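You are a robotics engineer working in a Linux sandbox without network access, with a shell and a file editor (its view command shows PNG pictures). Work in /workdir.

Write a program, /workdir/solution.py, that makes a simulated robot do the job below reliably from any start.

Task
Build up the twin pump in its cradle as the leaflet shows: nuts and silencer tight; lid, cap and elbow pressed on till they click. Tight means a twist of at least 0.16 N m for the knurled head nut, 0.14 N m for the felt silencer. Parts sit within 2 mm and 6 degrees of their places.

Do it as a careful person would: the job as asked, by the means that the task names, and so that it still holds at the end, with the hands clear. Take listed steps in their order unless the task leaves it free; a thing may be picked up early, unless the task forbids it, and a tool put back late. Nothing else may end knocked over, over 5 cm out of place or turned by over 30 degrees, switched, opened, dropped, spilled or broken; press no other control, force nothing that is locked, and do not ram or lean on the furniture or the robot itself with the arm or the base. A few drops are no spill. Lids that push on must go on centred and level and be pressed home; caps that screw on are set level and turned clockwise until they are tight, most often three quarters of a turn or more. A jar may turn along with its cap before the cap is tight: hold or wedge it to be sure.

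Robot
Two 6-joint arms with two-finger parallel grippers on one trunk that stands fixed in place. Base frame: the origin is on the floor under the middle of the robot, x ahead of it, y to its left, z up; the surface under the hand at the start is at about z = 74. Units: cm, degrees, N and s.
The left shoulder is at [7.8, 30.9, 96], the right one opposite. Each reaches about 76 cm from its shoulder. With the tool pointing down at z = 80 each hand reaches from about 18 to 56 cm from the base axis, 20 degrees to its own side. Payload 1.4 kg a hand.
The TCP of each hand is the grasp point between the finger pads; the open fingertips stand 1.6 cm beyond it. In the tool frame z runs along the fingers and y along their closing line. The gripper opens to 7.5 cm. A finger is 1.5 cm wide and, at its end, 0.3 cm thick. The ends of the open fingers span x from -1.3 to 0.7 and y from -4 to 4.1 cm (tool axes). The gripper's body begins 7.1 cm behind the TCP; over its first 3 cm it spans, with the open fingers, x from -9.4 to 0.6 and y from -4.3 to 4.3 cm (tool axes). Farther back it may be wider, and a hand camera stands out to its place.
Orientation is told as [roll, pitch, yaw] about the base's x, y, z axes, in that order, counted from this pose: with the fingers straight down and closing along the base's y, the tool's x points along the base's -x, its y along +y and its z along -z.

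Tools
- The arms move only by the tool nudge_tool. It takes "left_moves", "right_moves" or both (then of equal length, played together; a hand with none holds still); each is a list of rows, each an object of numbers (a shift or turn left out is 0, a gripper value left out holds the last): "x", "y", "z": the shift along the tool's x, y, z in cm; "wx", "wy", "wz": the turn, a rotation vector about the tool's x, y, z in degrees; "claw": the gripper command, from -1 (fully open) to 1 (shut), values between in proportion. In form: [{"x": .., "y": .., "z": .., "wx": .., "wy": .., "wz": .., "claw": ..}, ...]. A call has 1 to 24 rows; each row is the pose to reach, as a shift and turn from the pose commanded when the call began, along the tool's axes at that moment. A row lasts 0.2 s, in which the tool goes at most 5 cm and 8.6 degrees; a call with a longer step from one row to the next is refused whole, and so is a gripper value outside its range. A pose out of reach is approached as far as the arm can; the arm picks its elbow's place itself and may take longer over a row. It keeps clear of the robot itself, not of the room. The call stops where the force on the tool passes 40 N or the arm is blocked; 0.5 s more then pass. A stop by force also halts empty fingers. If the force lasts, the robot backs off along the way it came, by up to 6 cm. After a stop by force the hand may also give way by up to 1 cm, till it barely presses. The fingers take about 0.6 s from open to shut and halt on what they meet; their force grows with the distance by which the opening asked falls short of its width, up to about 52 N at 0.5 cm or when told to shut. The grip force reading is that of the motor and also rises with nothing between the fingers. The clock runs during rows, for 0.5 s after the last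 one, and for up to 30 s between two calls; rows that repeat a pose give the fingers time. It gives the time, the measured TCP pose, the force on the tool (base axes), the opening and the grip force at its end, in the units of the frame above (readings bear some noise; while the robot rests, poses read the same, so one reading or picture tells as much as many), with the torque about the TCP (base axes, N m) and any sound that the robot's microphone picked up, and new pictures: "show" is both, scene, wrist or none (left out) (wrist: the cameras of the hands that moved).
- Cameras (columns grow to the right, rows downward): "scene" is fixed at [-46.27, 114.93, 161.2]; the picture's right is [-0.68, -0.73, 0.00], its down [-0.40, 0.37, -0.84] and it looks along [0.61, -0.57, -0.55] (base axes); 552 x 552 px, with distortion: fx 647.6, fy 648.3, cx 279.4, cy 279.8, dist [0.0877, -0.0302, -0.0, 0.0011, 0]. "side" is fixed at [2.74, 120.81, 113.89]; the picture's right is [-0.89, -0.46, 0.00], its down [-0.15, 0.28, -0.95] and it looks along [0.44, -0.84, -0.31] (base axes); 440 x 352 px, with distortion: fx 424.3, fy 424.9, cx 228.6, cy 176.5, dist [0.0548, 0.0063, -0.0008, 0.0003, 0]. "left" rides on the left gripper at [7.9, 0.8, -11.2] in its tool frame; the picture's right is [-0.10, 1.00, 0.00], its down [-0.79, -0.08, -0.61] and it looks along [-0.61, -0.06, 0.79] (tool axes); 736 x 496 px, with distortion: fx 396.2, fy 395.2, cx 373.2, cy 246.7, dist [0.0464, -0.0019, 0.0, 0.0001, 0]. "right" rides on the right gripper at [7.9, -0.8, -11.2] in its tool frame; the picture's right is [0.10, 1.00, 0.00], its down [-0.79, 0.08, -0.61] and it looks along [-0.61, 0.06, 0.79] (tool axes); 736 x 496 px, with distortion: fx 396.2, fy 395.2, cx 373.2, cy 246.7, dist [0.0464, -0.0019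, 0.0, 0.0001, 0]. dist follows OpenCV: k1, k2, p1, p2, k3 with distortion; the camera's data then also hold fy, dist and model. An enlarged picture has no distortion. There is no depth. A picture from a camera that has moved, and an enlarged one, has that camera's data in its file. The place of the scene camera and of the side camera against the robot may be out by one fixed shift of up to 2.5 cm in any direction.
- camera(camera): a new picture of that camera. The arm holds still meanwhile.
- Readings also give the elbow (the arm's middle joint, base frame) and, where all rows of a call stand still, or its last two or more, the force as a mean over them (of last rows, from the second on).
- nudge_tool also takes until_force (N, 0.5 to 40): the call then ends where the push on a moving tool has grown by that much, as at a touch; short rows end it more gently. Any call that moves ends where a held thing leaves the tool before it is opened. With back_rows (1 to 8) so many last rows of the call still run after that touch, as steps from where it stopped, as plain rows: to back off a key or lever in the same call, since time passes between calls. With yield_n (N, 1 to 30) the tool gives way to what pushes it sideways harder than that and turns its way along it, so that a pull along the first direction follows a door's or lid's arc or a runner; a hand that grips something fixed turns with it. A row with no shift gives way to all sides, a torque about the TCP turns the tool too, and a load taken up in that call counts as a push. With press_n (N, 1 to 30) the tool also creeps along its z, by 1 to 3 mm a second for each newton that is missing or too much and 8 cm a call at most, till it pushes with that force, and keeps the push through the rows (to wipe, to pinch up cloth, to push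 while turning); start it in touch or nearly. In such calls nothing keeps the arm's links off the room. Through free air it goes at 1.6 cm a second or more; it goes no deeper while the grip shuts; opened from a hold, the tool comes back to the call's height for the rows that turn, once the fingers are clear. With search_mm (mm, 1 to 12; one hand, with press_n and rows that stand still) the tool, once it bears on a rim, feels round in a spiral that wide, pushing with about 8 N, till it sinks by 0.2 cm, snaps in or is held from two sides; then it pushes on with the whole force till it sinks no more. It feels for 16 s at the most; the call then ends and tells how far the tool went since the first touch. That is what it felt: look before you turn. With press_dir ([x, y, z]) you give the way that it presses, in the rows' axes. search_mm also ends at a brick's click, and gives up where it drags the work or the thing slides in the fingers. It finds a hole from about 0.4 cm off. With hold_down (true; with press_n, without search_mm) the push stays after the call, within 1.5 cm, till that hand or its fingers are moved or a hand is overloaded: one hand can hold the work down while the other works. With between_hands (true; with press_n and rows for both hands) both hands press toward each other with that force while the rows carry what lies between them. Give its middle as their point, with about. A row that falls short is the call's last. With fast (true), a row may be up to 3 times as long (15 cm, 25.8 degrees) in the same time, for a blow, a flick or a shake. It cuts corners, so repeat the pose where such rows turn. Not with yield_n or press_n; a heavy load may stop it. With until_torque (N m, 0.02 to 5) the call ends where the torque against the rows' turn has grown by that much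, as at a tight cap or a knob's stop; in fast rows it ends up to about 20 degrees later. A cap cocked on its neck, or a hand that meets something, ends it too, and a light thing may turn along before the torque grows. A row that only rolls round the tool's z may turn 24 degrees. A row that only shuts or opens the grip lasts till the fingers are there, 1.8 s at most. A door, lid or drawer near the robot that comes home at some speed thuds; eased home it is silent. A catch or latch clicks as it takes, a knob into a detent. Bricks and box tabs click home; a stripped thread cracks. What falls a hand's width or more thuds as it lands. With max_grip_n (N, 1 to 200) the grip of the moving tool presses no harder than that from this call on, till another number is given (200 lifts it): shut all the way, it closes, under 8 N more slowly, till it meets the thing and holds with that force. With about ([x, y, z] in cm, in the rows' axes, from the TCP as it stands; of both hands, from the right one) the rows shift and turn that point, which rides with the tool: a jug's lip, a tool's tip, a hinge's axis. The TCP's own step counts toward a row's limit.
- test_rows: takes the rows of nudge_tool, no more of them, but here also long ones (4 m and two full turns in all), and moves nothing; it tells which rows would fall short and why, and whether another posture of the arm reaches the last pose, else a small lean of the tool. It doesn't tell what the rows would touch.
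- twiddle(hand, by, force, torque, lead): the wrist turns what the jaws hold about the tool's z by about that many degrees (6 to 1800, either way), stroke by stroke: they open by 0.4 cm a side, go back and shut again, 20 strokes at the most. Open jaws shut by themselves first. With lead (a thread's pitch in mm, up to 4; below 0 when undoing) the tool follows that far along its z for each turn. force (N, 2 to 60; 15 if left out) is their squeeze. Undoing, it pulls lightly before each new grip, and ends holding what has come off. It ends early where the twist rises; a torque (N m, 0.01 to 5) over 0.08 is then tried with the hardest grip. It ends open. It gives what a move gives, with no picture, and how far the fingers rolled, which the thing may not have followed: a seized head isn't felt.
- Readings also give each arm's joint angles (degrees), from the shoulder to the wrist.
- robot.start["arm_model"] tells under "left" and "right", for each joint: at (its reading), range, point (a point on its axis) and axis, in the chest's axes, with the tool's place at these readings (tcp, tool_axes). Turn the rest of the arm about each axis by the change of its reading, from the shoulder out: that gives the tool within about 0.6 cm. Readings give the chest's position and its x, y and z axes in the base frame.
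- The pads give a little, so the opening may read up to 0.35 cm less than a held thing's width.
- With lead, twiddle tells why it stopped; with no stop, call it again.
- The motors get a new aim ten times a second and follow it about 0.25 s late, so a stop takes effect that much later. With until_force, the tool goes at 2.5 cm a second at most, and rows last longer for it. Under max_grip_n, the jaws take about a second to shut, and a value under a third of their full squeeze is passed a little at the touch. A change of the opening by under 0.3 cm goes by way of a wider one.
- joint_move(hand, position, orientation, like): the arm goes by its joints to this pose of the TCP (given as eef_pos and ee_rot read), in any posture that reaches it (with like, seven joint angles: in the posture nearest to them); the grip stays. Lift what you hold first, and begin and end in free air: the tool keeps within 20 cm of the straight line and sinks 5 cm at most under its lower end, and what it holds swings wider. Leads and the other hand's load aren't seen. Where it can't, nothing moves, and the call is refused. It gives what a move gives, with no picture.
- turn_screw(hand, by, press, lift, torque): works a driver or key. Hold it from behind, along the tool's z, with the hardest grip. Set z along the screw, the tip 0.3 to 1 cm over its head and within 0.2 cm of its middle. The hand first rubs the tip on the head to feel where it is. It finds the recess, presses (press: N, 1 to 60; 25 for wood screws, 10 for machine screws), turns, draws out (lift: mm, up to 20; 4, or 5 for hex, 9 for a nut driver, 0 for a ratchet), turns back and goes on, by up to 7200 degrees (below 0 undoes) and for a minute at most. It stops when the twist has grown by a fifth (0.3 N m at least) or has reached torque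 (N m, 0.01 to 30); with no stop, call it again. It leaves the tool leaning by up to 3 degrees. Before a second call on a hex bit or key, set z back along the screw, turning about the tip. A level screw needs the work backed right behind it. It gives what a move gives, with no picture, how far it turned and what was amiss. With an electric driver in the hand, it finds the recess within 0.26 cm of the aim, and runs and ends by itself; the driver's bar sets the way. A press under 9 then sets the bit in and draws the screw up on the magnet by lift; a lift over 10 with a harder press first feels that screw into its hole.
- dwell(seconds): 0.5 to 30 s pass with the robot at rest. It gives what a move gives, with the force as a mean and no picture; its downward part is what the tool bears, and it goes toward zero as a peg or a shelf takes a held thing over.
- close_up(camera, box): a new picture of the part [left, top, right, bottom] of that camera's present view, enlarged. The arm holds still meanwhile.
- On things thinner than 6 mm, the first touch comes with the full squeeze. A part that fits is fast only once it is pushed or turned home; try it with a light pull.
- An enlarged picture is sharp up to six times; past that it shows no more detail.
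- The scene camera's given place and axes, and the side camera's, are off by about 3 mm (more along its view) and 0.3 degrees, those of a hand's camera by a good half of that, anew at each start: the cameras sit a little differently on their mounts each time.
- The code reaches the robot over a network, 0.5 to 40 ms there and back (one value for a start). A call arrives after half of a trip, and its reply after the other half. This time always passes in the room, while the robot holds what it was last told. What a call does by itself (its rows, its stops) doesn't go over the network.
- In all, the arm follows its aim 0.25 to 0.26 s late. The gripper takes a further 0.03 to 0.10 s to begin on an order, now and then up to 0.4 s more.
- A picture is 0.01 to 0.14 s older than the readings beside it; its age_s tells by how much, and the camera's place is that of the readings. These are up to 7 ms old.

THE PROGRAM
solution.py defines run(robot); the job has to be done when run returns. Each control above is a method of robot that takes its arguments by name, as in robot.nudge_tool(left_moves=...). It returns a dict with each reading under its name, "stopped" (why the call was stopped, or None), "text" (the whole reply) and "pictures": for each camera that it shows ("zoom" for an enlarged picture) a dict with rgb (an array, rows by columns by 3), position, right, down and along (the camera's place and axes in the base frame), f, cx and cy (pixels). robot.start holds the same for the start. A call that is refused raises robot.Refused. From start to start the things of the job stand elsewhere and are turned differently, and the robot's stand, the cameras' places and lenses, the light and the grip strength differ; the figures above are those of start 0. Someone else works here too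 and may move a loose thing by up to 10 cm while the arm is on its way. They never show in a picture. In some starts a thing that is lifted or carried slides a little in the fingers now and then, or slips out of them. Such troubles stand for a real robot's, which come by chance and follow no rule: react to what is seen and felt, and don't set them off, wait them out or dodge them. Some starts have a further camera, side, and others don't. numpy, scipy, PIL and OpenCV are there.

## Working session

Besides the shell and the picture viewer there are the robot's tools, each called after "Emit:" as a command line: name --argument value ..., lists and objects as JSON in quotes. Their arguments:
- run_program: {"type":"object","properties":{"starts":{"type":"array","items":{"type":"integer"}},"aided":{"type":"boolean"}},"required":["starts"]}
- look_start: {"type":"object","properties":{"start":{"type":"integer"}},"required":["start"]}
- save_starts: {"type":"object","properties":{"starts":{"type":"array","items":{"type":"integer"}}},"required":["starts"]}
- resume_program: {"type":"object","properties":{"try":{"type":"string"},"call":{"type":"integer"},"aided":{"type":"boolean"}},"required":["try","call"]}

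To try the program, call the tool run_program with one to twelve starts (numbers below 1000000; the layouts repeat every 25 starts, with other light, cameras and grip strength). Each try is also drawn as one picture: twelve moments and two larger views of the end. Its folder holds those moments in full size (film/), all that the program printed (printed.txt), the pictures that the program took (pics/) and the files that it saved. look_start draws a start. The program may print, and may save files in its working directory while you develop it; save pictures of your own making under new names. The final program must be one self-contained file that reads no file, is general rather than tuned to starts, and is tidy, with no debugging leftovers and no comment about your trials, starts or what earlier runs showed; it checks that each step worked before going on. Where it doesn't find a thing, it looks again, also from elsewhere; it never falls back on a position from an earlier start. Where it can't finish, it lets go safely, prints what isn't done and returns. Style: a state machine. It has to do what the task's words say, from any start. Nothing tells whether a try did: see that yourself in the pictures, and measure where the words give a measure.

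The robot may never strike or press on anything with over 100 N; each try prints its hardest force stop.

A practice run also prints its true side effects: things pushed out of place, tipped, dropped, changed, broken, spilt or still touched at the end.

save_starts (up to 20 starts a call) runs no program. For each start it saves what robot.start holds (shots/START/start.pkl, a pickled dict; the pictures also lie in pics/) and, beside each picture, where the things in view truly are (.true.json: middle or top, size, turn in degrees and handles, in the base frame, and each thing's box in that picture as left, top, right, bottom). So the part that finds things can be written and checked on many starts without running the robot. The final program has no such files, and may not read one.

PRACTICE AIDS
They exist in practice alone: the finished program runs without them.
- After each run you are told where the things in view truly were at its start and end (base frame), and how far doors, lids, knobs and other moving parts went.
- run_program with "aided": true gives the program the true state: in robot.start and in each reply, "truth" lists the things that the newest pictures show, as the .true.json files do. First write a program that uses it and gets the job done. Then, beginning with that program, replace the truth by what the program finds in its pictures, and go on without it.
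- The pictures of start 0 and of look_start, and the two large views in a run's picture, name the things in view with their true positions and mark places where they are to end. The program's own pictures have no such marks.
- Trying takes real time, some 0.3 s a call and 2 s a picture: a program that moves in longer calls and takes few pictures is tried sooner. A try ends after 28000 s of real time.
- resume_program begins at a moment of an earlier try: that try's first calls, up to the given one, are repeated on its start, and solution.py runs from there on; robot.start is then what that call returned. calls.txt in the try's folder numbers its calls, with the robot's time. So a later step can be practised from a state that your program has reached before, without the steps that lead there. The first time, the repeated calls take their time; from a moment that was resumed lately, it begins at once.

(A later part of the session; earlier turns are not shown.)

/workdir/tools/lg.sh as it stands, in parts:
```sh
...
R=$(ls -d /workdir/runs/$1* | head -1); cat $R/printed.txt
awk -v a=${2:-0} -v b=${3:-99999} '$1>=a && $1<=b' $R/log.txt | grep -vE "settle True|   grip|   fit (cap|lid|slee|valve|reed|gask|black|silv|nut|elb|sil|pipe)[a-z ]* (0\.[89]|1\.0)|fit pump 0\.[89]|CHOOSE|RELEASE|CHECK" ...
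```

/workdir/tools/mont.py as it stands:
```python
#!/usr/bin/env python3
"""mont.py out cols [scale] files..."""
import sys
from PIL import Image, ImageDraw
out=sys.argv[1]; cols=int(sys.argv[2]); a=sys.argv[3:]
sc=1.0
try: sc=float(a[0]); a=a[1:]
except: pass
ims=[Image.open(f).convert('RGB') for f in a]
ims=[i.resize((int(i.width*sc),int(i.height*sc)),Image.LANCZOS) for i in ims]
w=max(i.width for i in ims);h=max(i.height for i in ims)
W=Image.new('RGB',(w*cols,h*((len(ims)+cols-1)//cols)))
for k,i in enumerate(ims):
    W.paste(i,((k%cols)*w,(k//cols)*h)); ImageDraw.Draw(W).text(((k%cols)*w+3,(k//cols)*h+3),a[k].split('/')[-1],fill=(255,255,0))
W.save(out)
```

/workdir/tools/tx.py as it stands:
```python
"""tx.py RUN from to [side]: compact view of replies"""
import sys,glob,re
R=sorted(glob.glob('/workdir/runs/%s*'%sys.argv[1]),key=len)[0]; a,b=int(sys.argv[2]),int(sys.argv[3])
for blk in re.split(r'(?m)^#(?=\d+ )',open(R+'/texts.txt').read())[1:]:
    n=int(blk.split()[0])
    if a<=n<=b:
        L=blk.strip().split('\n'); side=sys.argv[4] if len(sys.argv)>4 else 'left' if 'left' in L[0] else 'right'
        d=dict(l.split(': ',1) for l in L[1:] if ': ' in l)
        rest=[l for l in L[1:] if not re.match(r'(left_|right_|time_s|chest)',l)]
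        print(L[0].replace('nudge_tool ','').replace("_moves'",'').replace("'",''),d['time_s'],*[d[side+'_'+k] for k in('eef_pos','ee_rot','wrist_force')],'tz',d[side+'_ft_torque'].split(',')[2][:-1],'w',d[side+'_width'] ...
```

View /workdir/scratch/m.png

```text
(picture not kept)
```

```bash
cd /workdir && cat src/b_vision.py
```

```text
# ---------------------------------------------------------------- shapes and their fit to pictures

def outline(length, width, radius=0.0, centre=(0, 0), corners=6):
    """Counter-clockwise corner points of a rounded rectangle."""
    points = []
    for quarter, (sx, sy) in enumerate(((1, 1), (-1, 1), (-1, -1), (1, -1))):
        for angle in np.linspace(0, np.pi / 2, corners if radius else 1) + quarter * np.pi / 2:
            points.append([sx * (length / 2 - radius) + radius * np.cos(angle),
                           sy * (width / 2 - radius) + radius * np.sin(angle)])
    return np.array(points) + centre


def circle(radius, centre=(0, 0), corners=48):
    angles = np.arange(corners) * 2 * np.pi / corners
    return radius * np.c_[np.cos(angles), np.sin(angles)] + centre


def at_height(points, z):
    return np.c_[points, np.full(len(points), float(z))]


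class Solid:
    """A convex body."""

    def __init__(self, planes, corners):
        self.planes, self.corners = planes, corners
        self.low, self.high = corners.min(0), corners.max(0)
        self.centre = (self.low + self.high) / 2
        self.radius = np.linalg.norm(corners - self.centre, axis=1).max()


class Shape:
    """Edges that show in a picture, and convex solids that hide edges."""

    def __init__(self, spacing=0.25, contrast=1.0):
        self.spacing, self.contrast = spacing, contrast
        self.points, self.tangents = np.zeros((0, 3)), np.zeros((0, 3))
        self.posts, self.solids = [], []

    def line(self, corners, closed=False):
        corners = np.array(corners, float)
        if closed:
            corners = np.r_[corners, corners[:1]]
        run = np.r_[0, np.cumsum(np.linalg.norm(np.diff(corners, axis=0), axis=1))]
        count = max(int(run[-1] / self.spacing + 0.37), 14 if closed else 2)
        marks = (np.arange(count) + 0.5) * run[-1] / count

        def along(s):
            return np.stack([np.interp(s, run, c) for c in corners.T], 1)
        self.points = np.r_[self.points, along(marks)]
        self.tangents = np.r_[self.tangents, unit(along(marks + 0.02) - along(marks - 0.02))]
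        return self

    def loop(self, points, z):
        return self.line(at_height(points, z), closed=True)

    def ring(self, radius, z, centre=(0, 0)):
        return self.loop(circle(radius, centre), z)

    def post(self, radius, start, end):
        """A round bar, of which the two flanks show."""
        self.posts.append((radius, np.array(start, float), np.array(end, float)))
        return self

    def solid(self, corners):
        corners = np.array(corners, float)
        self.solids.append(Solid(np.unique(ConvexHull(corners).equations.round(4), axis=0), corners))
        return self

    def prism(self, points, low, high):
        return self.solid(np.r_[at_height(points, low), at_height(points, high)])

    def block(self, points, low, high):
        return self.prism(points, low, high).loop(points, low).loop(points, high)

    def column(self, radius, low, high, centre=(0, 0)):
        self.post(radius, (*centre, low), (*centre, high))
        return self.prism(circle(radius, centre, 20), low, high)

    def add(self, other, where=np.eye(4), edges=True):
        rotation, shift = where[:3, :3], where[:3, 3]
        if edges:
            self.points = np.r_[self.points, carry(where, other.points)]
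            self.tangents = np.r_[self.tangents, other.tangents @ rotation.T]
            self.posts += [(r, carry(where, a), carry(where, b)) for r, a, b in other.posts]
        for solid in other.solids:
            normals = solid.planes[:, :3] @ rotation.T
            self.solids.append(Solid(np.c_[normals, solid.planes[:, 3] - normals @ shift], carry(where, solid.corners)))
        return self

    def hides(self, eye, points, grow=-0.03):
        """Tells for each point whether a solid lies between it and the eye."""
        hidden = np.zeros(len(points), bool)
        rays = points - eye
        directions = unit(rays)
        for solid in self.solids:
            planes, offset = solid.planes, solid.centre - eye
            near = np.flatnonzero(~hidden & (offset @ offset - (directions @ offset) ** 2 < (solid.radius + 0.3) ** 2))
            if not len(near):
                continue
            rate = rays[near] @ planes[:, :3].T
            rate[np.abs(rate) < 1e-9] = 1e-9
            cross = (grow - planes[:, :3] @ eye - planes[:, 3]) / rate
            enter = np.where(rate < 0, cross, 0).max(1)
            leave = np.where(rate > 0, cross, 1).min(1)
            hidden[near] = np.maximum(enter, 0) < np.minimum(leave, 1)
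        return hidden

    def edges(self, eye):
        """Points and tangents of all edges as seen from the eye, hidden ones included."""
        points, tangents = [self.points], [self.tangents]
        for radius, start, end in self.posts:
            axis = unit(end - start)
            toward = eye - start - axis * ((eye - start) @ axis)
            ratio = min(radius / max(norm(toward), 1e-6), 1.0)
            toward = unit(toward)
            count = max(int(norm(end - start) / self.spacing + 0.37), 2)
            spine = start + np.outer((np.arange(count) + 0.5) / count, end - start)
            for side in (-1, 1):
                points.append(spine + radius * (ratio * toward + side * np.sqrt(1 - ratio ** 2) * np.cross(axis, toward)))
                tangents.append(np.tile(axis, (count, 1)))
        return np.concatenate(points), np.concatenate(tangents)

    def gaps(self, centres, radii, enough):
        """How far each ball is from the solids, at least; gaps wider than `enough` are not told apart."""
        flat = centres.reshape(-1, 3)
        radii = np.broadcast_to(radii, centres.shape[:-1]).ravel()
        gaps = np.full(len(flat), float(enough))
        low, high = flat.T - radii - enough, flat.T + radii + enough
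        lowest, highest = low.min(1), high.max(1)
        for solid in self.solids:
            if (lowest > solid.high).any() or (highest < solid.low).any():
                continue
            near = np.flatnonzero((low[2] < solid.high[2]) & (low[1] < solid.high[1]) & (high[1] > solid.low[1]))
            near = near[(low[0, near] < solid.high[0]) & (high[0, near] > solid.low[0])]
            outside = (flat[near] @ solid.planes[:, :3].T + solid.planes[:, 3]).max(1)
            beyond = np.maximum(np.maximum(solid.low - flat[near], flat[near] - solid.high), 0)
            outside = np.where(outside > 0, np.maximum(outside, np.linalg.norm(beyond, axis=1)), outside)
            gaps[near] = np.minimum(gaps[near], outside - radii[near])
        return gaps.reshape(centres.shape[:-1])


class View:
    """One picture with its lens."""

    BINS = 8

    def __init__(self, picture):
        self.rgb = np.ascontiguousarray(picture["rgb"], np.uint8)
        self.size = np.array(self.rgb.shape[1::-1])
        self.focal = np.array([picture["f"], picture.get("fy", picture["f"])], float)
        self.centre = np.array([picture["cx"], picture["cy"]], float)
        self.dist = np.array(picture.get("dist", np.zeros(5)), float)
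        self.stated = pose(picture["position"], Rotation.from_matrix(
            np.c_[picture["right"], picture["down"], picture["along"]]).as_matrix())
        self._slopes = self._distances = self._colours = None

    def project(self, points):
        depth = np.maximum(points[..., 2], 0.5)
        x, y = points[..., 0] / depth, points[..., 1] / depth
        if self.dist.any():
            k1, k2, p1, p2, _ = self.dist
            r2 = np.minimum(x * x + y * y, 3.0)
            gain = 1 + r2 * (k1 + k2 * r2) + 2 * (p2 * x + p1 * y)
            x, y = x * gain + p2 * r2, y * gain + p1 * r2
        return np.stack([x * self.focal[0] + self.centre[0], y * self.focal[1] + self.centre[1]], -1)

    def rays(self, pixels):
        flat = (np.asarray(pixels, float).reshape(-1, 1, 2) - self.centre) / self.focal
        flat = cv2.undistortPoints(flat, np.eye(3), self.dist)[:, 0]
        return np.c_[flat, np.ones(len(flat))]

    def holds(self, pixels, border=3):
        x, y = pixels[..., 0], pixels[..., 1]
        return (x > border) & (y > border) & (x < self.size[0] - 1 - border) & (y < self.size[1] - 1 - border)

    def colours(self):
        """For each colour name, how well each pixel fits it, from 0 to 1."""
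        if self._colours is None:
            red, green, blue = cv2.split(cv2.GaussianBlur(self.rgb.astype(np.float32), (0, 0), 0.9))
            light = (red + green + blue) / 3 + 6
            greenness = np.minimum((green - red) / 0.42, (green - blue) / 0.2) / light
            mat = greenness > 0.55
            level = light / (np.median(light[mat]) if mat.mean() > 0.03 else 75.0)
            warmth, redness = (np.minimum(red, green) - blue) / light, (red - green) / light

            def over(value, low, high):
                return np.clip((value - low) / (high - low), 0, 1)
            maps = {"mat": over(greenness, 0.35, 0.65) * over(level, 0.25, 0.45),
                    "red": over(redness, 0.35, 0.7) * over(warmth, 0.4, 0.25),
                    "copper": over(redness, 0.2, 0.4) * over(warmth, 0.15, 0.3),
                    "yellow": over(warmth, 0.15, 0.4) * over(redness, 0.6, 0.4) * over(redness, -0.15, -0.03),
                    "blue": over((blue - np.maximum(red, green)) / light, 0.12, 0.35)}
            maps["plain"] = 1 - np.max(list(maps.values()), 0)
            maps["dark"] = np.maximum(maps["plain"] * over(level, 1.3, 0.9), over(level, 0.7, 0.5))
            maps["light"] = maps["plain"] * over(level, 0.9, 1.3)
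            maps["paper"] = over(level, 1.1, 1.5) * over((red - blue) / light, -0.12, -0.04)
            self._colours = maps
        return self._colours

    def colour(self, name, pixels):
        """How well these pixels fit a colour, or miss it if its name begins with "not"."""
        cells = np.rint(pixels.clip(0, self.size - 1)).astype(int)
        values = self.colours()[name.split()[-1]][cells[..., 1], cells[..., 0]]
        return 1 - values if name.startswith("not") else values

    def slopes(self):
        """Colour gradients along the columns and the rows, scaled so that 1 is a faint edge."""
        if self._slopes is None:
            light = cv2.GaussianBlur(np.sqrt(self.rgb.astype(np.float32) + 12), (0, 0), 0.9)
            mixed = cv2.transform(light, np.array([[.58, .58, .58], [1.2, -1.2, 0], [.6, .6, -1.2]], np.float32))
            gx, gy = (cv2.Sobel(mixed, cv2.CV_32F, *order, scale=0.125) for order in ((1, 0), (0, 1)))
            grain = np.median(np.linalg.norm(gx[::4, ::4], axis=2))
            scale = 1 / max(0.045, 2.5 * grain)
            self._slopes = gx * scale, gy * scale
        return self._slopes

    def distances(self):
        """For each edge direction, the distance to the nearest edge of that direction, at half size."""
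        if self._distances is None:
            gx, gy = self.slopes()
            xx, yy, xy = (gx * gx).sum(2), (gy * gy).sum(2), (gx * gy).sum(2)
            angle = 0.5 * np.arctan2(2 * xy, xx - yy)
            strength = np.sqrt(np.hypot(2 * xy, xx - yy)) * 100
            found = cv2.Canny(*((strength * f(angle)).clip(-3e4, 3e4).astype(np.int16) for f in (np.cos, np.sin)),
                              110, 200, L2gradient=True)
            rows, columns = np.nonzero(found)
            bins = angle[rows, columns] * self.BINS / np.pi
            maps = []
            for k in range(self.BINS):
                free = np.ones((self.size[::-1] + 1) // 2, np.uint8)
                alike = np.abs(wrap(bins - k, self.BINS)) < 0.9
                free[rows[alike] // 2, columns[alike] // 2] = 0
                maps.append(np.minimum(cv2.distanceTransform(free, cv2.DIST_L2, 3) * 2, 255).astype(np.uint8))
            self._distances = np.array(maps)
        return self._distances

    def peaks(self, pixels, normals, reach, contrast=1.0, count=4):
        """The nearest strong edges along each normal: their offsets and their weights."""
        offsets = np.arange(-reach, reach + 1, dtype=np.float32)
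        grid = (pixels[:, None] + offsets[None, :, None] * normals[:, None]).astype(np.float32)
        tangent = (normals[:, None, ::-1] * [1.5, -1.5]).astype(np.float32)
        gx, gy = (sum(cv2.remap(g, grid + k * tangent, None, cv2.INTER_LINEAR) for k in (-1, 0, 1)) / 3
                  for g in self.slopes())
        nx, ny = normals[:, 0, None, None], normals[:, 1, None, None]
        power = np.sqrt(((gx * nx + gy * ny) ** 2).sum(2))
        aside = np.sqrt(((gy * nx - gx * ny) ** 2).sum(2))
        left, middle, right = power[:, :-2], power[:, 1:-1], power[:, 2:]
        clean = np.maximum(middle - 1.6 * aside[:, 1:-1], 0)
        weight = ((middle > left) & (middle >= right)) * clean ** 2 / (clean ** 2 + 1.5 * contrast ** 2)
        weight *= 0.6 + 0.4 * middle / (middle.max(1, keepdims=True) + 1e-6)
        place = offsets[1:-1] + 0.5 * (right - left) / np.maximum(2 * middle - left - right, 1e-6)
        best = np.argsort(-weight * np.exp(-(offsets[1:-1] / reach) ** 2), axis=1)[:, :count]
        return np.take_along_axis(place.clip(-reach, reach), best, 1), np.take_along_axis(weight, best, 1)


class Fit:
    """The pose of a shape in a camera's frame, from the edges in one picture.

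    `guess` is the expected pose and `doubt` its covariance, as a step in the shape's frame.
    `cover` holds solids, in the camera's frame, that may hide the shape.
    """

    def __init__(self, view, shape, guess, doubt, cover=None):
        self.view, self.shape, self.cover = view, shape, cover
        self.guess, self.doubt = guess, doubt
        self.pose, self.info = guess, np.zeros((6, 6))
        self.score, self.count, self.rank = 0.0, 0, -9.0
        self.measured = np.zeros(6)

    def visible(self, where):
        eye = inverse(where)[:3, 3]
        points, tangents = self.shape.edges(eye)
        seen = carry(where, points)
        keep = np.flatnonzero((seen[:, 2] > 2) & self.view.holds(self.view.project(seen)))
        keep = keep[~self.shape.hides(eye, points[keep])]
        if self.cover is not None:
            keep = keep[~self.cover.hides(np.zeros(3), seen[keep], 0.06)]
        return points[keep], tangents[keep]

    def linearise(self, where, points, tangents):
        """Pixels of the edge points, their normals, and how the pixels move with a step."""
        seen = carry(where, points)
        pixels = self.view.project(seen)
        by_shift = np.stack([(self.view.project(seen + 0.01 * axis) - pixels) / 0.01 for axis in where[:3, :3].T], 2)
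        by_turn = np.radians(np.cross(points[:, None], by_shift))
        normals = unit(np.einsum("nij,nj->ni", by_shift, tangents))[:, ::-1] * [1, -1]
        return pixels, normals, np.concatenate([by_shift, by_turn], 2)

    def search(self, keep=3, tries=1500):
        """Scatters poses over the doubt and returns those that lie best on the picture's edges."""
        points, tangents = self.visible(self.guess)
        if len(points) < 12:
            return []
        random = np.random.default_rng(0)
        some = random.permutation(len(points))[:160]
        points, tangents = points[some], tangents[some]
        _, normals, moves = self.linearise(self.guess, points, tangents)
        root = np.linalg.cholesky(self.doubt)
        _, gains, axes = np.linalg.svd((moves @ root).reshape(-1, 6) / np.sqrt(len(points)), full_matrices=False)
        maps = self.view.distances()
        bins = np.rint(np.arctan2(normals[:, 1], normals[:, 0]) * View.BINS / np.pi).astype(int) % View.BINS
        draws = np.r_[np.zeros((1, 6)), random.normal(size=(tries, 6)) * 1.2]
        blur = max(gains[0] * 0.5, 4.0)
        while True:
            steps = draws @ axes @ root.T
            moved = points @ Rotation.from_rotvec(steps[:, 3:], degrees=True).as_matrix().transpose(0, 2, 1)
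            pixels = self.view.project(carry(self.guess, moved + steps[:, None, :3]))
            cell = (pixels.clip(0, self.view.size - 1) / 2).astype(int)
            miss = np.where(self.view.holds(pixels), maps[bins, cell[..., 1], cell[..., 0]] / blur, 0.8)
            cost = np.minimum(miss, 1).mean(1) + 0.003 * (draws ** 2).sum(1)
            order = np.argsort(cost)
            if blur <= 4.0:
                break
            blur = max(blur * 0.55, 4.0)
            parents = draws[order[:40]]
            jitter = random.normal(size=(tries // 2, 6)) * np.minimum(0.6 * blur / gains, 0.5)
            draws = np.r_[parents, parents[np.arange(tries // 2) % 40] + jitter]
        chosen = []
        for k in order[:200]:
            if len(chosen) < keep and all(norm((draws[k] - draws[j]) * gains) > 5 for j in chosen):
                chosen.append(k)
        return [self.guess @ step(steps[k]) for k in chosen]

    def refine(self, where, blurs=(4.0, 2.2, 1.2)):
        """Pulls the edges onto the picture from this pose, and keeps the result if it is the best so far."""
        stiffness = np.linalg.inv(self.doubt)
        points, tangents = self.visible(where)
        for blur in blurs:
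            if blur == blurs[-1]:
                points, tangents = self.visible(where)
            if len(points) < 12:
                return self
            pixels, normals, moves = self.linearise(where, points, tangents)
            rows = np.einsum("ni,nij->nj", normals, moves)
            places, weights = self.view.peaks(pixels, normals, int(3 * blur + 3), self.shape.contrast)
            offset, change = step_of(inverse(self.guess) @ where), np.zeros(6)
            for _ in range(6):
                miss = places - (rows @ change)[:, None]
                match = weights * np.exp(-0.5 * (miss / blur) ** 2)
                share = match / (match.sum(1, keepdims=True) + 0.15)
                scale = min(1.0, 60 / len(points)) / blur ** 2
                info = scale * rows.T @ (rows * share.sum(1)[:, None])
                pull = scale * rows.T @ (share * places).sum(1)
                change = np.linalg.solve(info + stiffness, pull - stiffness @ offset)
            where = where @ step(change)
        score = float(np.minimum(match.max(1) / 0.6, 1).mean())
        total = offset + change
        rank = score * len(points) / (len(points) + 15) - 0.003 * total @ stiffness @ total
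        if rank > self.rank:
            self.pose, self.info, self.score, self.count, self.rank = where, info, score, len(points), rank
            self.measured = pull + info @ offset
        return self

    def run(self, keep=3, tries=1500):
        self.refine(self.guess)
        for start in self.search(keep, tries) if keep else ():
            self.refine(start)
        return self.temper() if self.count else self

    def temper(self):
        """Allows for small errors of the shape's own measures, which tell most on its distance."""
        eye = inverse(self.pose)[:3, 3]
        points = self.visible(self.pose)[0]
        if len(points):
            size = max(np.sqrt(points.var(0).sum()), 0.5)
            ray = np.r_[eye - points.mean(0), 0, 0, 0] * 0.01 / size
            damping = np.linalg.inv(np.eye(6) + self.info @ (np.outer(ray, ray) + spread(0.005, 0.3 / size)))
            self.info, self.measured = damping @ self.info, damping @ self.measured
            self.pose = self.guess @ step(self.left @ self.measured)
        return self

    @property
    def left(self):
        """The covariance of the fitted pose."""
        return np.linalg.inv(self.info + np.linalg.inv(self.doubt))

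    @property
    def offset(self):
        return step_of(inverse(self.guess) @ self.pose)




class Paint:
    """The colours of a thing: groups of points in its frame, each with the colour that should show there.

    A group may hold several sets of points; each of its points then needs the colour in one set only.
    """

    def __init__(self, *groups):
        self.groups = [(name, np.array(sets, float), enough) for name, enough, *sets in groups]

    def match(self, view, poses, hidden=None, count=None):
        """For poses in the camera's frame: how well the worst group fits, and the share of points in view."""
        worst, shown = np.ones(len(poses)), np.ones(len(poses))
        for name, sets, enough in self.groups[:count]:
            alive = np.flatnonzero(worst > 0.3)
            points = sets @ poses[alive, None, :3, :3].transpose(0, 1, 3, 2) + poses[alive, None, None, :3, 3]
            pixels = view.project(points)
            seen = view.holds(pixels) & (points[..., 2] > 3)
            if hidden is not None:
                cells = pixels.clip(0, view.size - 1).astype(int)
                seen &= ~hidden[cells[..., 1], cells[..., 0]]
            values, seen = view.colour(name, pixels).max(1), seen.all(1)
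            mean = ((values * seen).sum(1) + 0.27) / (seen.sum(1) + 0.3)
            worst[alive] = np.minimum(worst[alive], np.minimum(mean / enough, 1) * (0.85 + 0.15 * mean))
            shown[alive] = np.minimum(shown[alive], seen.mean(1))
        return worst, shown
```

```bash
cd /workdir && for s in 17 16; do echo == $s; awk '/APPROACH pipe/{f=1} f' runs/026_start$s/log.txt | grep -vE "settle True|grip|scan" | sed -E 's/ +/ /g; s/cpu [0-9]+//; s/^ ?([0-9]+) [0-9.]+ /\1 /; s/\[ /[/g' | head -48 | cut -c1-120; done
```

```text
== 17
1469 APPROACH pipe right pipe at [28.4 -28.8] tilt 10 cost 1.7 -> seat 
1472 fit pipe 0.99 98 [0.1 -0.01 0.16 -0. -0.08 -0.23]
1472 TAKE pipe 
1474 fit pipe 0.97 114 [0.02 -0.06 0.14 -0.06 -0.08 0.11]
1478 settle False [-0.13 0.06 -0.14 0.13 -0.21 -0.08]
1481 BRING pipe 
1484 fit pipe 0.90 77 [0.11 -0.01 -0.03 -0.05 -1.94 0.15]
1484 hold [0.11 -0.08 -0.17 -0.19 -1.83 0.12]
1484 fit pump 0.85 757 [0.09 0.05 -0.02 0.06 -0.06 0.1 ]
1484 INSERT pipe 
1491 fit pipe 0.96 76 [0.05 -0.07 0.11 -0.37 -0.8 -0.02]
1491 hold [0.16 -0.15 -0.06 -0.56 -2.63 0.09]
1491 fit pump 0.78 736 [0.06 0.03 -0.01 0.12 -0.03 0.01]
1493 sink 0.25 0.15 [-0.03 -0.03 17.77 -0.23 -0.25 0.37] [-3.4 -0.3 -0.8] 3
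1494 sink 0.25 0.49 [-0.02 0.09 17.28 -0.37 0.45 0.75] [-0.5 0.8 1.8] 3
1495 sink 0.25 0.27 [-0.08 -0. 17.01 -0.4 1.02 0.59] [-7.2 -0.7 -2.7] 3
1496 sink 0.25 0.33 [-0.06 -0.01 16.68 -0.42 1.4 0.74] [-5.8 0. -1.8] 3
1497 sink 0.38 0.03 [-0.01 -0.01 16.65 -0.41 1.38 0.71] [-5.8 -0.3 1.2] 3
1498 sink 0.35 -0.06 [0.05 -0.02 16.71 -0.35 0.2 -0.03] [5.6 0.7 5.2] 3
1499 bear [-0. -0. -5.] [0.01 0.17 16.66 -0.35 0.33 0.29] [-0.1 -0.9 2.6] 3
1500 bear [-0. -0. -7.] [-0.07 0.07 16.62 -0.26 0.53 0.14] [-3.6 -1.5 2.9] 3
1501 bear [0. 0. 0.] [-0.01 0.11 16.7 -0.39 0.38 0.29] [-3.1 -0.5 -0.9] 3
1501 RELEASE pipe 
1503 CHECK pipe 
1505 fit pump 0.80 846 [-0.12 0.11 0.02 0.08 0.16 0.08]
1505 fit pipe 0.95 96 [-0.03 -0.02 -0.14 -1.14 1.29 0.32]
1505 seated True [-0.03 -0.02 16.36] 1.72
1505 FITTED pipe [-0.03 -0.02 16.36 -1.14 1.29 0.32]
1505 CHOOSE 
1505 FINISH 
== 16
1445 APPROACH pipe left pipe at [23.5 23.4] tilt 0 cost 1.0 -> seat 
1447 fit pipe 0.79 110 [-1.04 -1.17 -0.04 0.01 0.15 -7.91]
1447 see False [23.48 23.41 74.3 ] -171.30 tips [23.34 23.59 84.95]
1449 fit pump 0.78 2071 [0.19 -0.05 0.08 -0.02 -0.23 -0.13]
1449 CHOOSE pipe 
1449 APPROACH pipe left pipe at [23.4 25.9] tilt 20 cost 1.3 -> seat 
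1449 TROUBLE approach
1449 RECOVER pipe 
1450 bear [0. 0. 0.] [25.97 18.13 104.73] [0. 0.7 -1.4] 3
1452 bear [0. 0. 0.] [21.51 -51.89 100.9 ] [-2.9 3.1 -2.6] 0
1453 CHOOSE pipe 
1453 APPROACH pipe left pipe at [23.4 25.9] tilt 10 cost 1.3 -> seat 
1455 fit pipe 0.98 105 [-0.02 0.09 0.11 -0.02 0.05 0.47]
1455 TAKE pipe 
1457 fit pipe 0.97 114 [-0.09 -0.08 0.1 -0.03 -0.06 -0.1 ]
1466 BRING pipe 
1469 fit pipe 0.90 76 [-0.1 0.01 0. 0.32 1.49 0.19]
1469 hold [-0.1 0.02 -0.07 0.33 1.46 0.28]
1469 fit pump 0.81 794 [0.05 0.1 -0.06 0.06 -0.07 -0.16]
1469 INSERT pipe 
1477 settle False [-0.09 -0.08 -0.1 -0.32 0.14 -0.07]
1478 fit pipe 0.65 79 [-0.03 -0.1 0.08 -0.61 0.28 -0.23]
1478 fit pipe 0.83 73 [0.12 0.77 0.04 -5.83 -1.78 -0.69]
1478 hold [0.01 0.78 -0.03 -5.51 -0.33 -0.34]
1478 fit pump 0.76 777 [0.08 -0.06 -0.01 -0.03 -0.09 -0.12]
1484 settle False [0.01 0.12 -0.22 -0.06 0.57 0.12]
1485 fit pipe 0.56 73 [-0.02 0.03 -0.03 -0.26 0.26 0.1 ]
1485 fit pipe 0.79 65 [0.07 0.38 0.28 -10.42 -1.28 -0.13]
1485 hold [0.08 1.19 0.21 -15.93 -1.58 -0.44]
1485 fit pump 0.76 720 [0.07 0.18 -0.12 0.12 -0.13 -0.08]
1491 settle False [0.07 0.79 -0.5 2.33 0.59 0.37]
1492 fit pipe 0.33 65 [-0.08 0.03 -0.05 -0.21 0.91 0.58]
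1492 fit pipe 0.64 60 [-0.08 0.13 -0.06 -7.76 1.32 0.44]
1492 hold [0.01 1.3 0.11 -23.69 -0.18 -0.3 ]
1492 fit pump 0.71 631 [0.08 0.51 -0.24 0.46 -0.14 0.01]
1498 settle False [0.01 1.03 -0.92 2.5 -0.34 0.69]
1499 fit pipe 0.40 62 [-0.04 -0.03 -0.06 -0.32 0.26 0.26]
1499 fit pipe 0.50 43 [-0.02 -1. -0.18 -27.11 -0.54 0.15]
1499 hold [-0.02 0.31 0.35 -50.8 -0.62 -0.07]
1499 fit pump 0.70 624 [0.06 0.49 -0.3 0.48 -0.04 -0.14]
1504 settle False [-0.64 0.67 -1.56 4.15 -6.39 -7.2 ]
1505 sink 0.25 0.16 [0.22 -0.58 19.21 -2.43 5.79 -174.53] [9.1 -14.4 16.8] 3
1506 sink 0.25 0.18 [-0.18 -0.42 19.04 -0.3 5.17 -176.21] [7.4 -18.3 18.5] 3
1507 sink 0.25 0.10 [-0.13 -0.14 18.94 -0.35 5.92 -175.41] [3.2 -25.8 22. ] 3
1508 sink 0.25 0.70 [-0.96 -0.16 18.24 -0.54 9.25 -174.74] [3. -26.2 21.2] 3
1509 sink 0.25 0.08 [-0.88 -0.09 18.15 -0.45 9.18 -174.77] [-4.5 -28.9 19. ] 3
1510 sink 0.25 0.19 [-0.85 -0.06 17.97 -0.64 9.85 -174.6 ] [-4.5 -30.2 21.1] 3
1511 sink 0.25 -2.05 [0.97 -1.67 20.02 -7.21 6.79 -171.48] [1.6 -4.6 2.9] 3
```

```bash
cd /workdir && awk '/APPROACH silencer/{f=1} f' runs/026_start13/log.txt | grep -vE "scan" | sed -E 's/ +/ /g; s/cpu [0-9]+//; s/^ ?([0-9]+) [0-9.]+ /\1 /; s/\[ /[/g' | head -32 | cut -c1-140; cat runs/026_start13/printed.txt | head -5
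```

```text
1377 APPROACH silencer left silencer at [24.2 51.3] tilt 0 cost 0.6 -> seat 
1379 fit silencer 0.89 150 [-0.44 -0.51 0.07 -0.02 -0.02 0.01]
1379 TAKE silencer 
1381 fit silencer 0.92 140 [-0.02 -0.02 0.07 0.07 -0.01 0.01]
1386 settle True [0.02 -0.04 0.04 -0.13 -0.27 0.22]
1389 settle False [0.39 -0.14 0.04 0.07 -0.91 -0.64]
1390 grip 3.72 -> 3.71 0.00
1391 grip 0.00 -> 3.09 50.50
1392 TROUBLE take
1392 RECOVER silencer 
1393 bear [0. 0. 0.] [24.11 51.05 85.8 ] [0.3 -0.3 0.8] 3
1394 grip 2.50 -> 2.49 0.20
1395 bear [0. 0. 0.] [21.53 -52.32 101.19] [0. 1.1 -0.3] 0
1396 grip 7.50 -> 7.49 0.10
1396 CHOOSE silencer 
1396 APPROACH silencer left silencer at [24.2 50.6] tilt 0 cost 0.7 -> seat 
1398 fit silencer 0.19 147 [-0.18 -1.15 0.01 0.05 0.03 0.01]
1398 see False [24.25 50.63 74. ] 45.00 tips [24.29 50.64 85.65]
1400 fit pump 0.00 0 [0. 0. 0. 0. 0. 0.]
1402 fit pump 0.00 0 [0. 0. 0. 0. 0. 0.]
1404 fit pump 0.00 0 [0. 0. 0. 0. 0. 0.]
1406 fit pump 0.78 860 [0.01 0.08 -0.04 0.18 -0.05 -0.07]
1408 fit pump 0.94 110 [-0.11 -0.01 -0.1 -0.12 0.09 0.11]
1410 fit pump 0.00 0 [0. 0. 0. 0. 0. 0.]
1413 fit pump 0.86 255 [0.14 0.05 -0. 0.05 -0.14 0.24]
1415 fit pump 0.85 397 [0.15 -0.11 -0.05 -0.05 -0.21 0.13]
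1417 fit pump 0.00 0 [0. 0. 0. 0. 0. 0.]
1420 fit pump 0.00 0 [0. 0. 0. 0. 0. 0.]
1423 fit pump 0.00 0 [0. 0. 0. 0. 0. 0.]
1426 fit pump 0.95 56 [0.01 0.04 -0.04 0.08 0.01 0.05]
1428 fit pump 0.78 1853 [-0.14 -0.21 -0.1 -0.13 0.21 -0.19]
1431 fit pump 0.00 0 [0. 0. 0. 0. 0. 0.]
take: the silencer is not in the fingers
choose: no silencer can be found and taken
choose: no silencer can be found and taken
choose: no silencer can be found and taken
choose: no silencer can be found and taken
```

```bash
cd /workdir && cat runs/026_start6/printed.txt; awk '/CHOOSE reed/{f=1} f' runs/026_start6/log.txt | grep -vE "scan|settle True|grip|fit pump" | sed -E 's/ +/ /g; s/cpu [0-9]+//; s/^ ?([0-9]+) [0-9.]+ /\1 /; s/\[ /[/g' | grep -vE "sink|bear|hold|fit reed valve 0.[89]" | head -60 | cut -c1-140
```

```text
choose: no reed valve can be found and taken
choose: no reed valve can be found and taken
choose: no reed valve can be found and taken
choose: no reed valve can be found and taken
drag: the hand met something
choose: no reed valve can be found and taken
choose: no reed valve can be found and taken
approach: the arm was stopped on its way
drag: the hand met something
Not done: reed valve, gasket, gasket, black head, silver head, nut, nut, nut, nut, elbow, silencer, pipe
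fitted 8 pump [42.53 21.19 74.32]
458 CHOOSE reed valve 
458 APPROACH reed valve right reed valve at [48.9 -31.1] tilt 0 cost 1.5 -> [31.5 -4.8] 
461 TAKE reed valve 
472 STAGE reed valve 
482 CHOOSE reed valve 
482 APPROACH reed valve left reed valve at [31.6 -4.7] tilt 0 cost 1.0 -> seat 
485 TAKE reed valve 
494 settle False [0.02 0.13 -0.09 0.08 0.18 0.24]
497 BRING reed valve 
499 INSERT reed valve 
530 RELEASE reed valve 
532 CHECK reed valve 
534 seated True [0.01 6.03 15. ] 0.17
534 FITTED reed valve [0.01 6.03 15. 0.12 -0.12 0.01]
534 CHOOSE reed valve 
534 APPROACH reed valve left reed valve at [51.5 13.6] tilt 0 cost 9.2 -> drag [0. 3.] dip 0.6 
536 DRAG reed valve 
544 settle False [-0.15 0.06 -0.23 0.53 -0.39 0.18]
553 fit reed valve 1.00 52 [0.05 -0.07 0.02 -0.06 -0.05 -0.09]
553 see True [51.43 12.89 74. ] 92.08 tips [51.53 9.67 73.97]
555 see True [51.49 13.6 74.01] 91.06 tips [51.54 10.37 73.99]
557 fit reed valve 1.00 55 [0.23 0.11 0.01 -0.07 -0.03 2.74]
557 see True [51.36 14.93 74. ] 93.79 tips [51.52 11.74 73.96]
559 CHOOSE reed valve 
559 TROUBLE choose
559 RECOVER reed valve 
564 CHOOSE reed valve 
569 TROUBLE choose
569 RECOVER reed valve 
573 CHOOSE reed valve 
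577 TROUBLE choose
577 RECOVER reed valve 
581 CHOOSE reed valve 
596 TROUBLE choose
596 RECOVER reed valve 
600 CHOOSE reed valve 
608 APPROACH reed valve right reed valve at [51.4 14.7] tilt 55 cost 16.6 -> drag [5. -8.7] dip 0.6 
610 fit reed valve 1.00 110 [0.52 0.63 -0.08 -0. -0.23 0.37]
610 DRAG reed valve 
611 TROUBLE drag
611 RECOVER reed valve 
615 CHOOSE reed valve 
615 TROUBLE choose
615 RECOVER reed valve 
620 CHOOSE reed valve 
649 TROUBLE choose
649 RECOVER reed valve 
653 CHOOSE reed valve 
656 APPROACH reed valve right reed valve at [51.5 14.6] tilt 55 cost 16.4 -> drag [5. -8.7] dip 0.6 
657 TROUBLE approach
657 RECOVER reed valve 
661 CHOOSE reed valve 
661 APPROACH reed valve right reed valve at [51.5 14.6] tilt 55 cost 16.4 -> drag [5. -8.7] dip 0.6 
663 DRAG reed valve 
664 TROUBLE drag
664 GIVE_UP reed valve 
```

```bash
cd /workdir && ./py tools/tx.py 026_start13 1382 1394 left | sed 's/left joints allow[^|]*//' | cut -c1-260; ./py tools/tx.py 026_start6 609 612 right | sed 's/right joints allow[^|]*//' | cut -c1-300;  ./py tools/tx.py 026_start6 657 657 right | sed 's/right joints allow[^|]*//' | cut -c1-300; ls runs/026_start13/pics | awk -F_ '$1>=1379' | head -12 | tr '\n' ' '; ls runs/026_start13/pics | tail -3; ls runs/026_start13/film runs/026_start6/film | tr '\n' ' '
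```

```text
1382 {left: 4} 1905.7 [24.63, 51.4, 79.69] [-0.9, -2.3, 44.1] [-1.6, -0.1, 3.0] tz  -0.01 w 4.68 0.2 
1383 {left: 1} 1906.4 [24.53, 51.2, 79.32] [-0.9, -1.6, 43.9] [-0.8, 0.0, 1.3] tz  -0.09 w 4.68 0.0 
1384 {left: 1} 1907.2 [24.54, 51.13, 79.24] [-0.9, -1.5, 43.8] [-2.3, -1.0, 1.0] tz  -0.01 w 4.68 0.2 
1385 {left: 1} 1907.9 [24.86, 51.12, 79.24] [-1.5, -2.0, 43.6] [0.1, 1.9, 1.5] tz  -0.02 w 4.68 0.1 
1386 {left: 1} 1908.7 [24.74, 51.21, 79.22] [-0.6, -1.9, 43.5] [-2.1, -2.0, 1.0] tz  0.01 w 4.68 0.1 
1387 {left: 1} 1909.4 [24.81, 51.05, 79.06] [-0.9, -1.7, 43.6] [-3.7, -3.9, 2.3] tz  0.04 w 4.68 0.1 
1388 {left: 1} 1910.2 [24.77, 51.33, 79.03] [-0.8, -2.1, 44.1] [0.0, -1.6, 2.6] tz  -0.01 w 4.68 0.1 
1389 {left: 1} 1910.9 [24.32, 51.36, 78.91] [-0.3, -1.3, 44.5] [1.5, 2.2, 0.2] tz  -0.04 w 4.68 0.0 
1390 {left: 1} 1911.8 [24.3, 51.24, 78.87] [-0.3, -1.0, 44.7] [-1.9, -1.0, 0.3] tz  -0.02 w 3.71 0.0 
1391 {left: 1} 1912.8 [24.26, 51.25, 78.88] [-0.5, -1.0, 44.6] [0.4, -1.5, 0.9] tz  0.01 w 3.09 50.5 
1392 {left: 7} 1915.0 [24.69, 51.56, 87.54] [-0.5, -2.1, 44.7] [0.2, 1.4, 1.2] tz  -0.02 w 0.0 38.4 | stopped in row 7 (left hand): the held thing left the tool; the commanded pose is now the measured one
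1393 {left: 2} 1915.9 [24.69, 51.58, 87.55] [-0.7, -2.1, 44.8] [0.3, -0.3, 0.8] tz  -0.02 w 0.0 37.6 
1394 {left: 2} 1917.0 [24.68, 51.57, 87.55] [-0.7, -2.1, 44.8] [-0.7, -0.6, 0.3] tz  -0.01 w 2.49 0.2 
609 {right: 22} 973.7 [47.3, 11.47, 92.04] [-61.2, 4.6, 84.6] [-11.2, -27.1, 17.1] tz  0.45 w 1.27 12.1 
611 {right: 11} 976.1 [47.47, 10.46, 93.5] [-62.4, 12.9, 84.1] [1.3, 2.8, 1.6] tz  -0.05 w 1.25 0.0 | stops so far: 1, the hardest at 41 N | stopped in row 7 (right hand): the force on the tool passed its limit at 41 N (the readings are from after the stop); the commanded pose is now the measured on
612 {left: 2} 977.1 [47.6, 10.66, 93.46] [-62.3, 11.9, 84.3] [2.8, 7.6, 3.6] tz  0.13 w 1.25 0.5 left joints allow a turn about the tool's z of: [120.0, -120.0] | stops so far: 1, the hardest at 41 N
657 {right: 22} 1167.9 [47.26, 10.5, 92.34] [-61.0, 0.0, 80.6] [1.8, 4.5, 0.6] tz  -0.06 w 1.25 0.1 | stops so far: 2, the hardest at 41 N | stopped in row 22 (right hand): the force on the tool passed its limit at 40 N (the readings are from after the stop); the commanded pose is now the measured o
1380_zoom.json 1380_zoom.png 1391_zoom.json 1391_zoom.png 1402_zoom.json 1402_zoom.png 1404_zoom.json 1404_zoom.png 1406_zoom.json 1406_zoom.png 1419_left.json 1419_left.png 995_zoom.png
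997_zoom.json
997_zoom.png
runs/026_start13/film: 00_0s.png 01_102s.png 02_162s.png 03_319s.png 04_489s.png 05_827s.png 06_1021s.png 07_1400s.png 08_1728s.png 09_2367s.png 10_2770s.png 11_3165s.png  runs/026_start6/film: 00_0s.png 01_45s.png 02_93s.png 03_136s.png 04_199s.png 05_280s.png 06_346s.png 07_483s.png 08_662s.png 09_844s.png 10_1027s.png 11_1218s.png 
```

```bash
cd /workdir && R=runs/026_start13; ls $R/pics | grep png | sort -n | awk -F_ '$1>=1300' | tr '\n' ' '; ./py tools/mont.py scratch/m.png 3 0.7 $R/ov/1381_silencer.jpg $R/ov/1398_silencer.jpg $R/film/11_3165s.png runs/026_start6/film/10_1027s.png runs/026_start6/ov/0610_reed_valve.jpg runs/026_start6/ov/0557_reed_valve.jpg
```

```text
1303_zoom.png 1324_zoom.png 1331_zoom.png 1342_zoom.png 1349_zoom.png 1356_zoom.png 1363_zoom.png 1371_zoom.png 1380_zoom.png 1391_zoom.png 1402_zoom.png 1404_zoom.png 1406_zoom.png 1419_left.png 1427_zoom.png 1442_zoom.png 1444_zoom.png 1446_zoom.png 1464_zoom.png 1466_left.png 1468_left.png 1470_left.png 1472_left.png 1474_left.png 1476_left.png 1479_left.png 1481_left.png 1483_left.png 1486_left.png 1489_left.png 1492_left.png 1494_left.png 1497_left.png 1500_left.png 1504_left.png 1506_left.png 1508_left.png 1511_right.png 1513_right.png 1515_right.png 1517_right.png 1519_right.png 1521_right.png 1524_right.png 1526_right.png 1529_left.png 1531_left.png 1533_left.png 1535_left.png 1537_left.png 1539_left.png 1541_left.png 1544_right.png 1547_right.png 1549_right.png 1552_right.png 1554_right.png 1556_right.png 1560_left.png 1563_left.png 1566_left.png 1568_left.png 1570_left.png 1572_left.png 1574_left.png 1576_left.png 1579_right.png 1585_right.png 1587_right.png 1590_right.png 1593_left.png 1595_left.png 1597_left.png 1599_left.png 1601_left.png 1604_left.png 1606_left.png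 1608_left.png 1610_left.png 1612_left.png 1615_right.png 1617_right.png 1620_right.png 1622_right.png 1624_right.png 1627_left.png 1629_left.png 1631_left.png 1633_left.png 1635_left.png 1637_left.png 1644_right.png 1647_right.png 1651_left.png 1653_left.png 1655_left.png 1659_left.png 1661_left.png 1663_left.png 1665_left.png 1668_left.png 1670_left.png 1672_left.png 1674_left.png 1677_left.png 1679_left.png 1682_right.png 1684_right.png 1687_left.png 1689_left.png 1691_left.png 1693_left.png 1696_left.png 1698_left.png 1700_left.png 1707_right.png 1709_right.png 1712_right.png 1714_right.png 1717_left.png 1719_left.png 1722_left.png 1724_left.png 1726_left.png 1729_left.png 1732_left.png 1734_left.png 1736_left.png 1738_left.png 1740_left.png 1743_left.png 1745_left.png 1747_left.png 1749_left.png 1752_right.png 1754_right.png 1756_right.png 1758_right.png 1761_right.png 1768_right.png 1770_right.png 1772_right.png 1775_left.png 1777_left.png 1779_left.png 1782_left.png 1784_left.png 1787_left.png 1789_left.png 1791_left.png 1793_left.png 1795_left.png 1797_left.png 1799_left.png 1801_left.png 1803_left.png 1806_right.png 1808_right.png 1811_left.png 1813_left.png 1815_left.png 1817_left.png 1819_left.png 1827_right.png 1829_right.png 1831_right.png 1835_left.png 1837_left.png 1839_left.png 1841_left.png 1844_left.png 1846_left.png 1849_left.png 1851_left.png 1853_left.png 1855_left.png 1857_left.png 1860_right.png 1863_right.png 1866_right.png 1869_right.png 1873_left.png 1875_left.png 1877_left.png 1879_left.png 1881_left.png 1883_left.png 1891_right.png 1893_right.png 1895_right.png 1898_left.png 1900_left.png 1902_left.png 1904_left.png 1907_left.png 1909_left.png 1911_left.png 1914_left.png 1916_left.png 1918_left.png 1921_right.png 1923_right.png 1925_right.png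 1927_right.png 1930_left.png 1932_left.png 1934_left.png 1936_left.png 1939_left.png 1941_left.png 1943_left.png 1950_right.png 1952_right.png 1955_left.png 1957_left.png 1959_left.png 1961_left.png 1963_left.png 1967_left.png 1969_left.png 1971_left.png 1973_left.png 1976_left.png 1979_left.png 1981_left.png 1983_left.png 1985_left.png 1987_left.png 1991_right.png 1993_right.png 1995_right.png 1998_right.png 2002_left.png 2004_left.png 2006_left.png 
```

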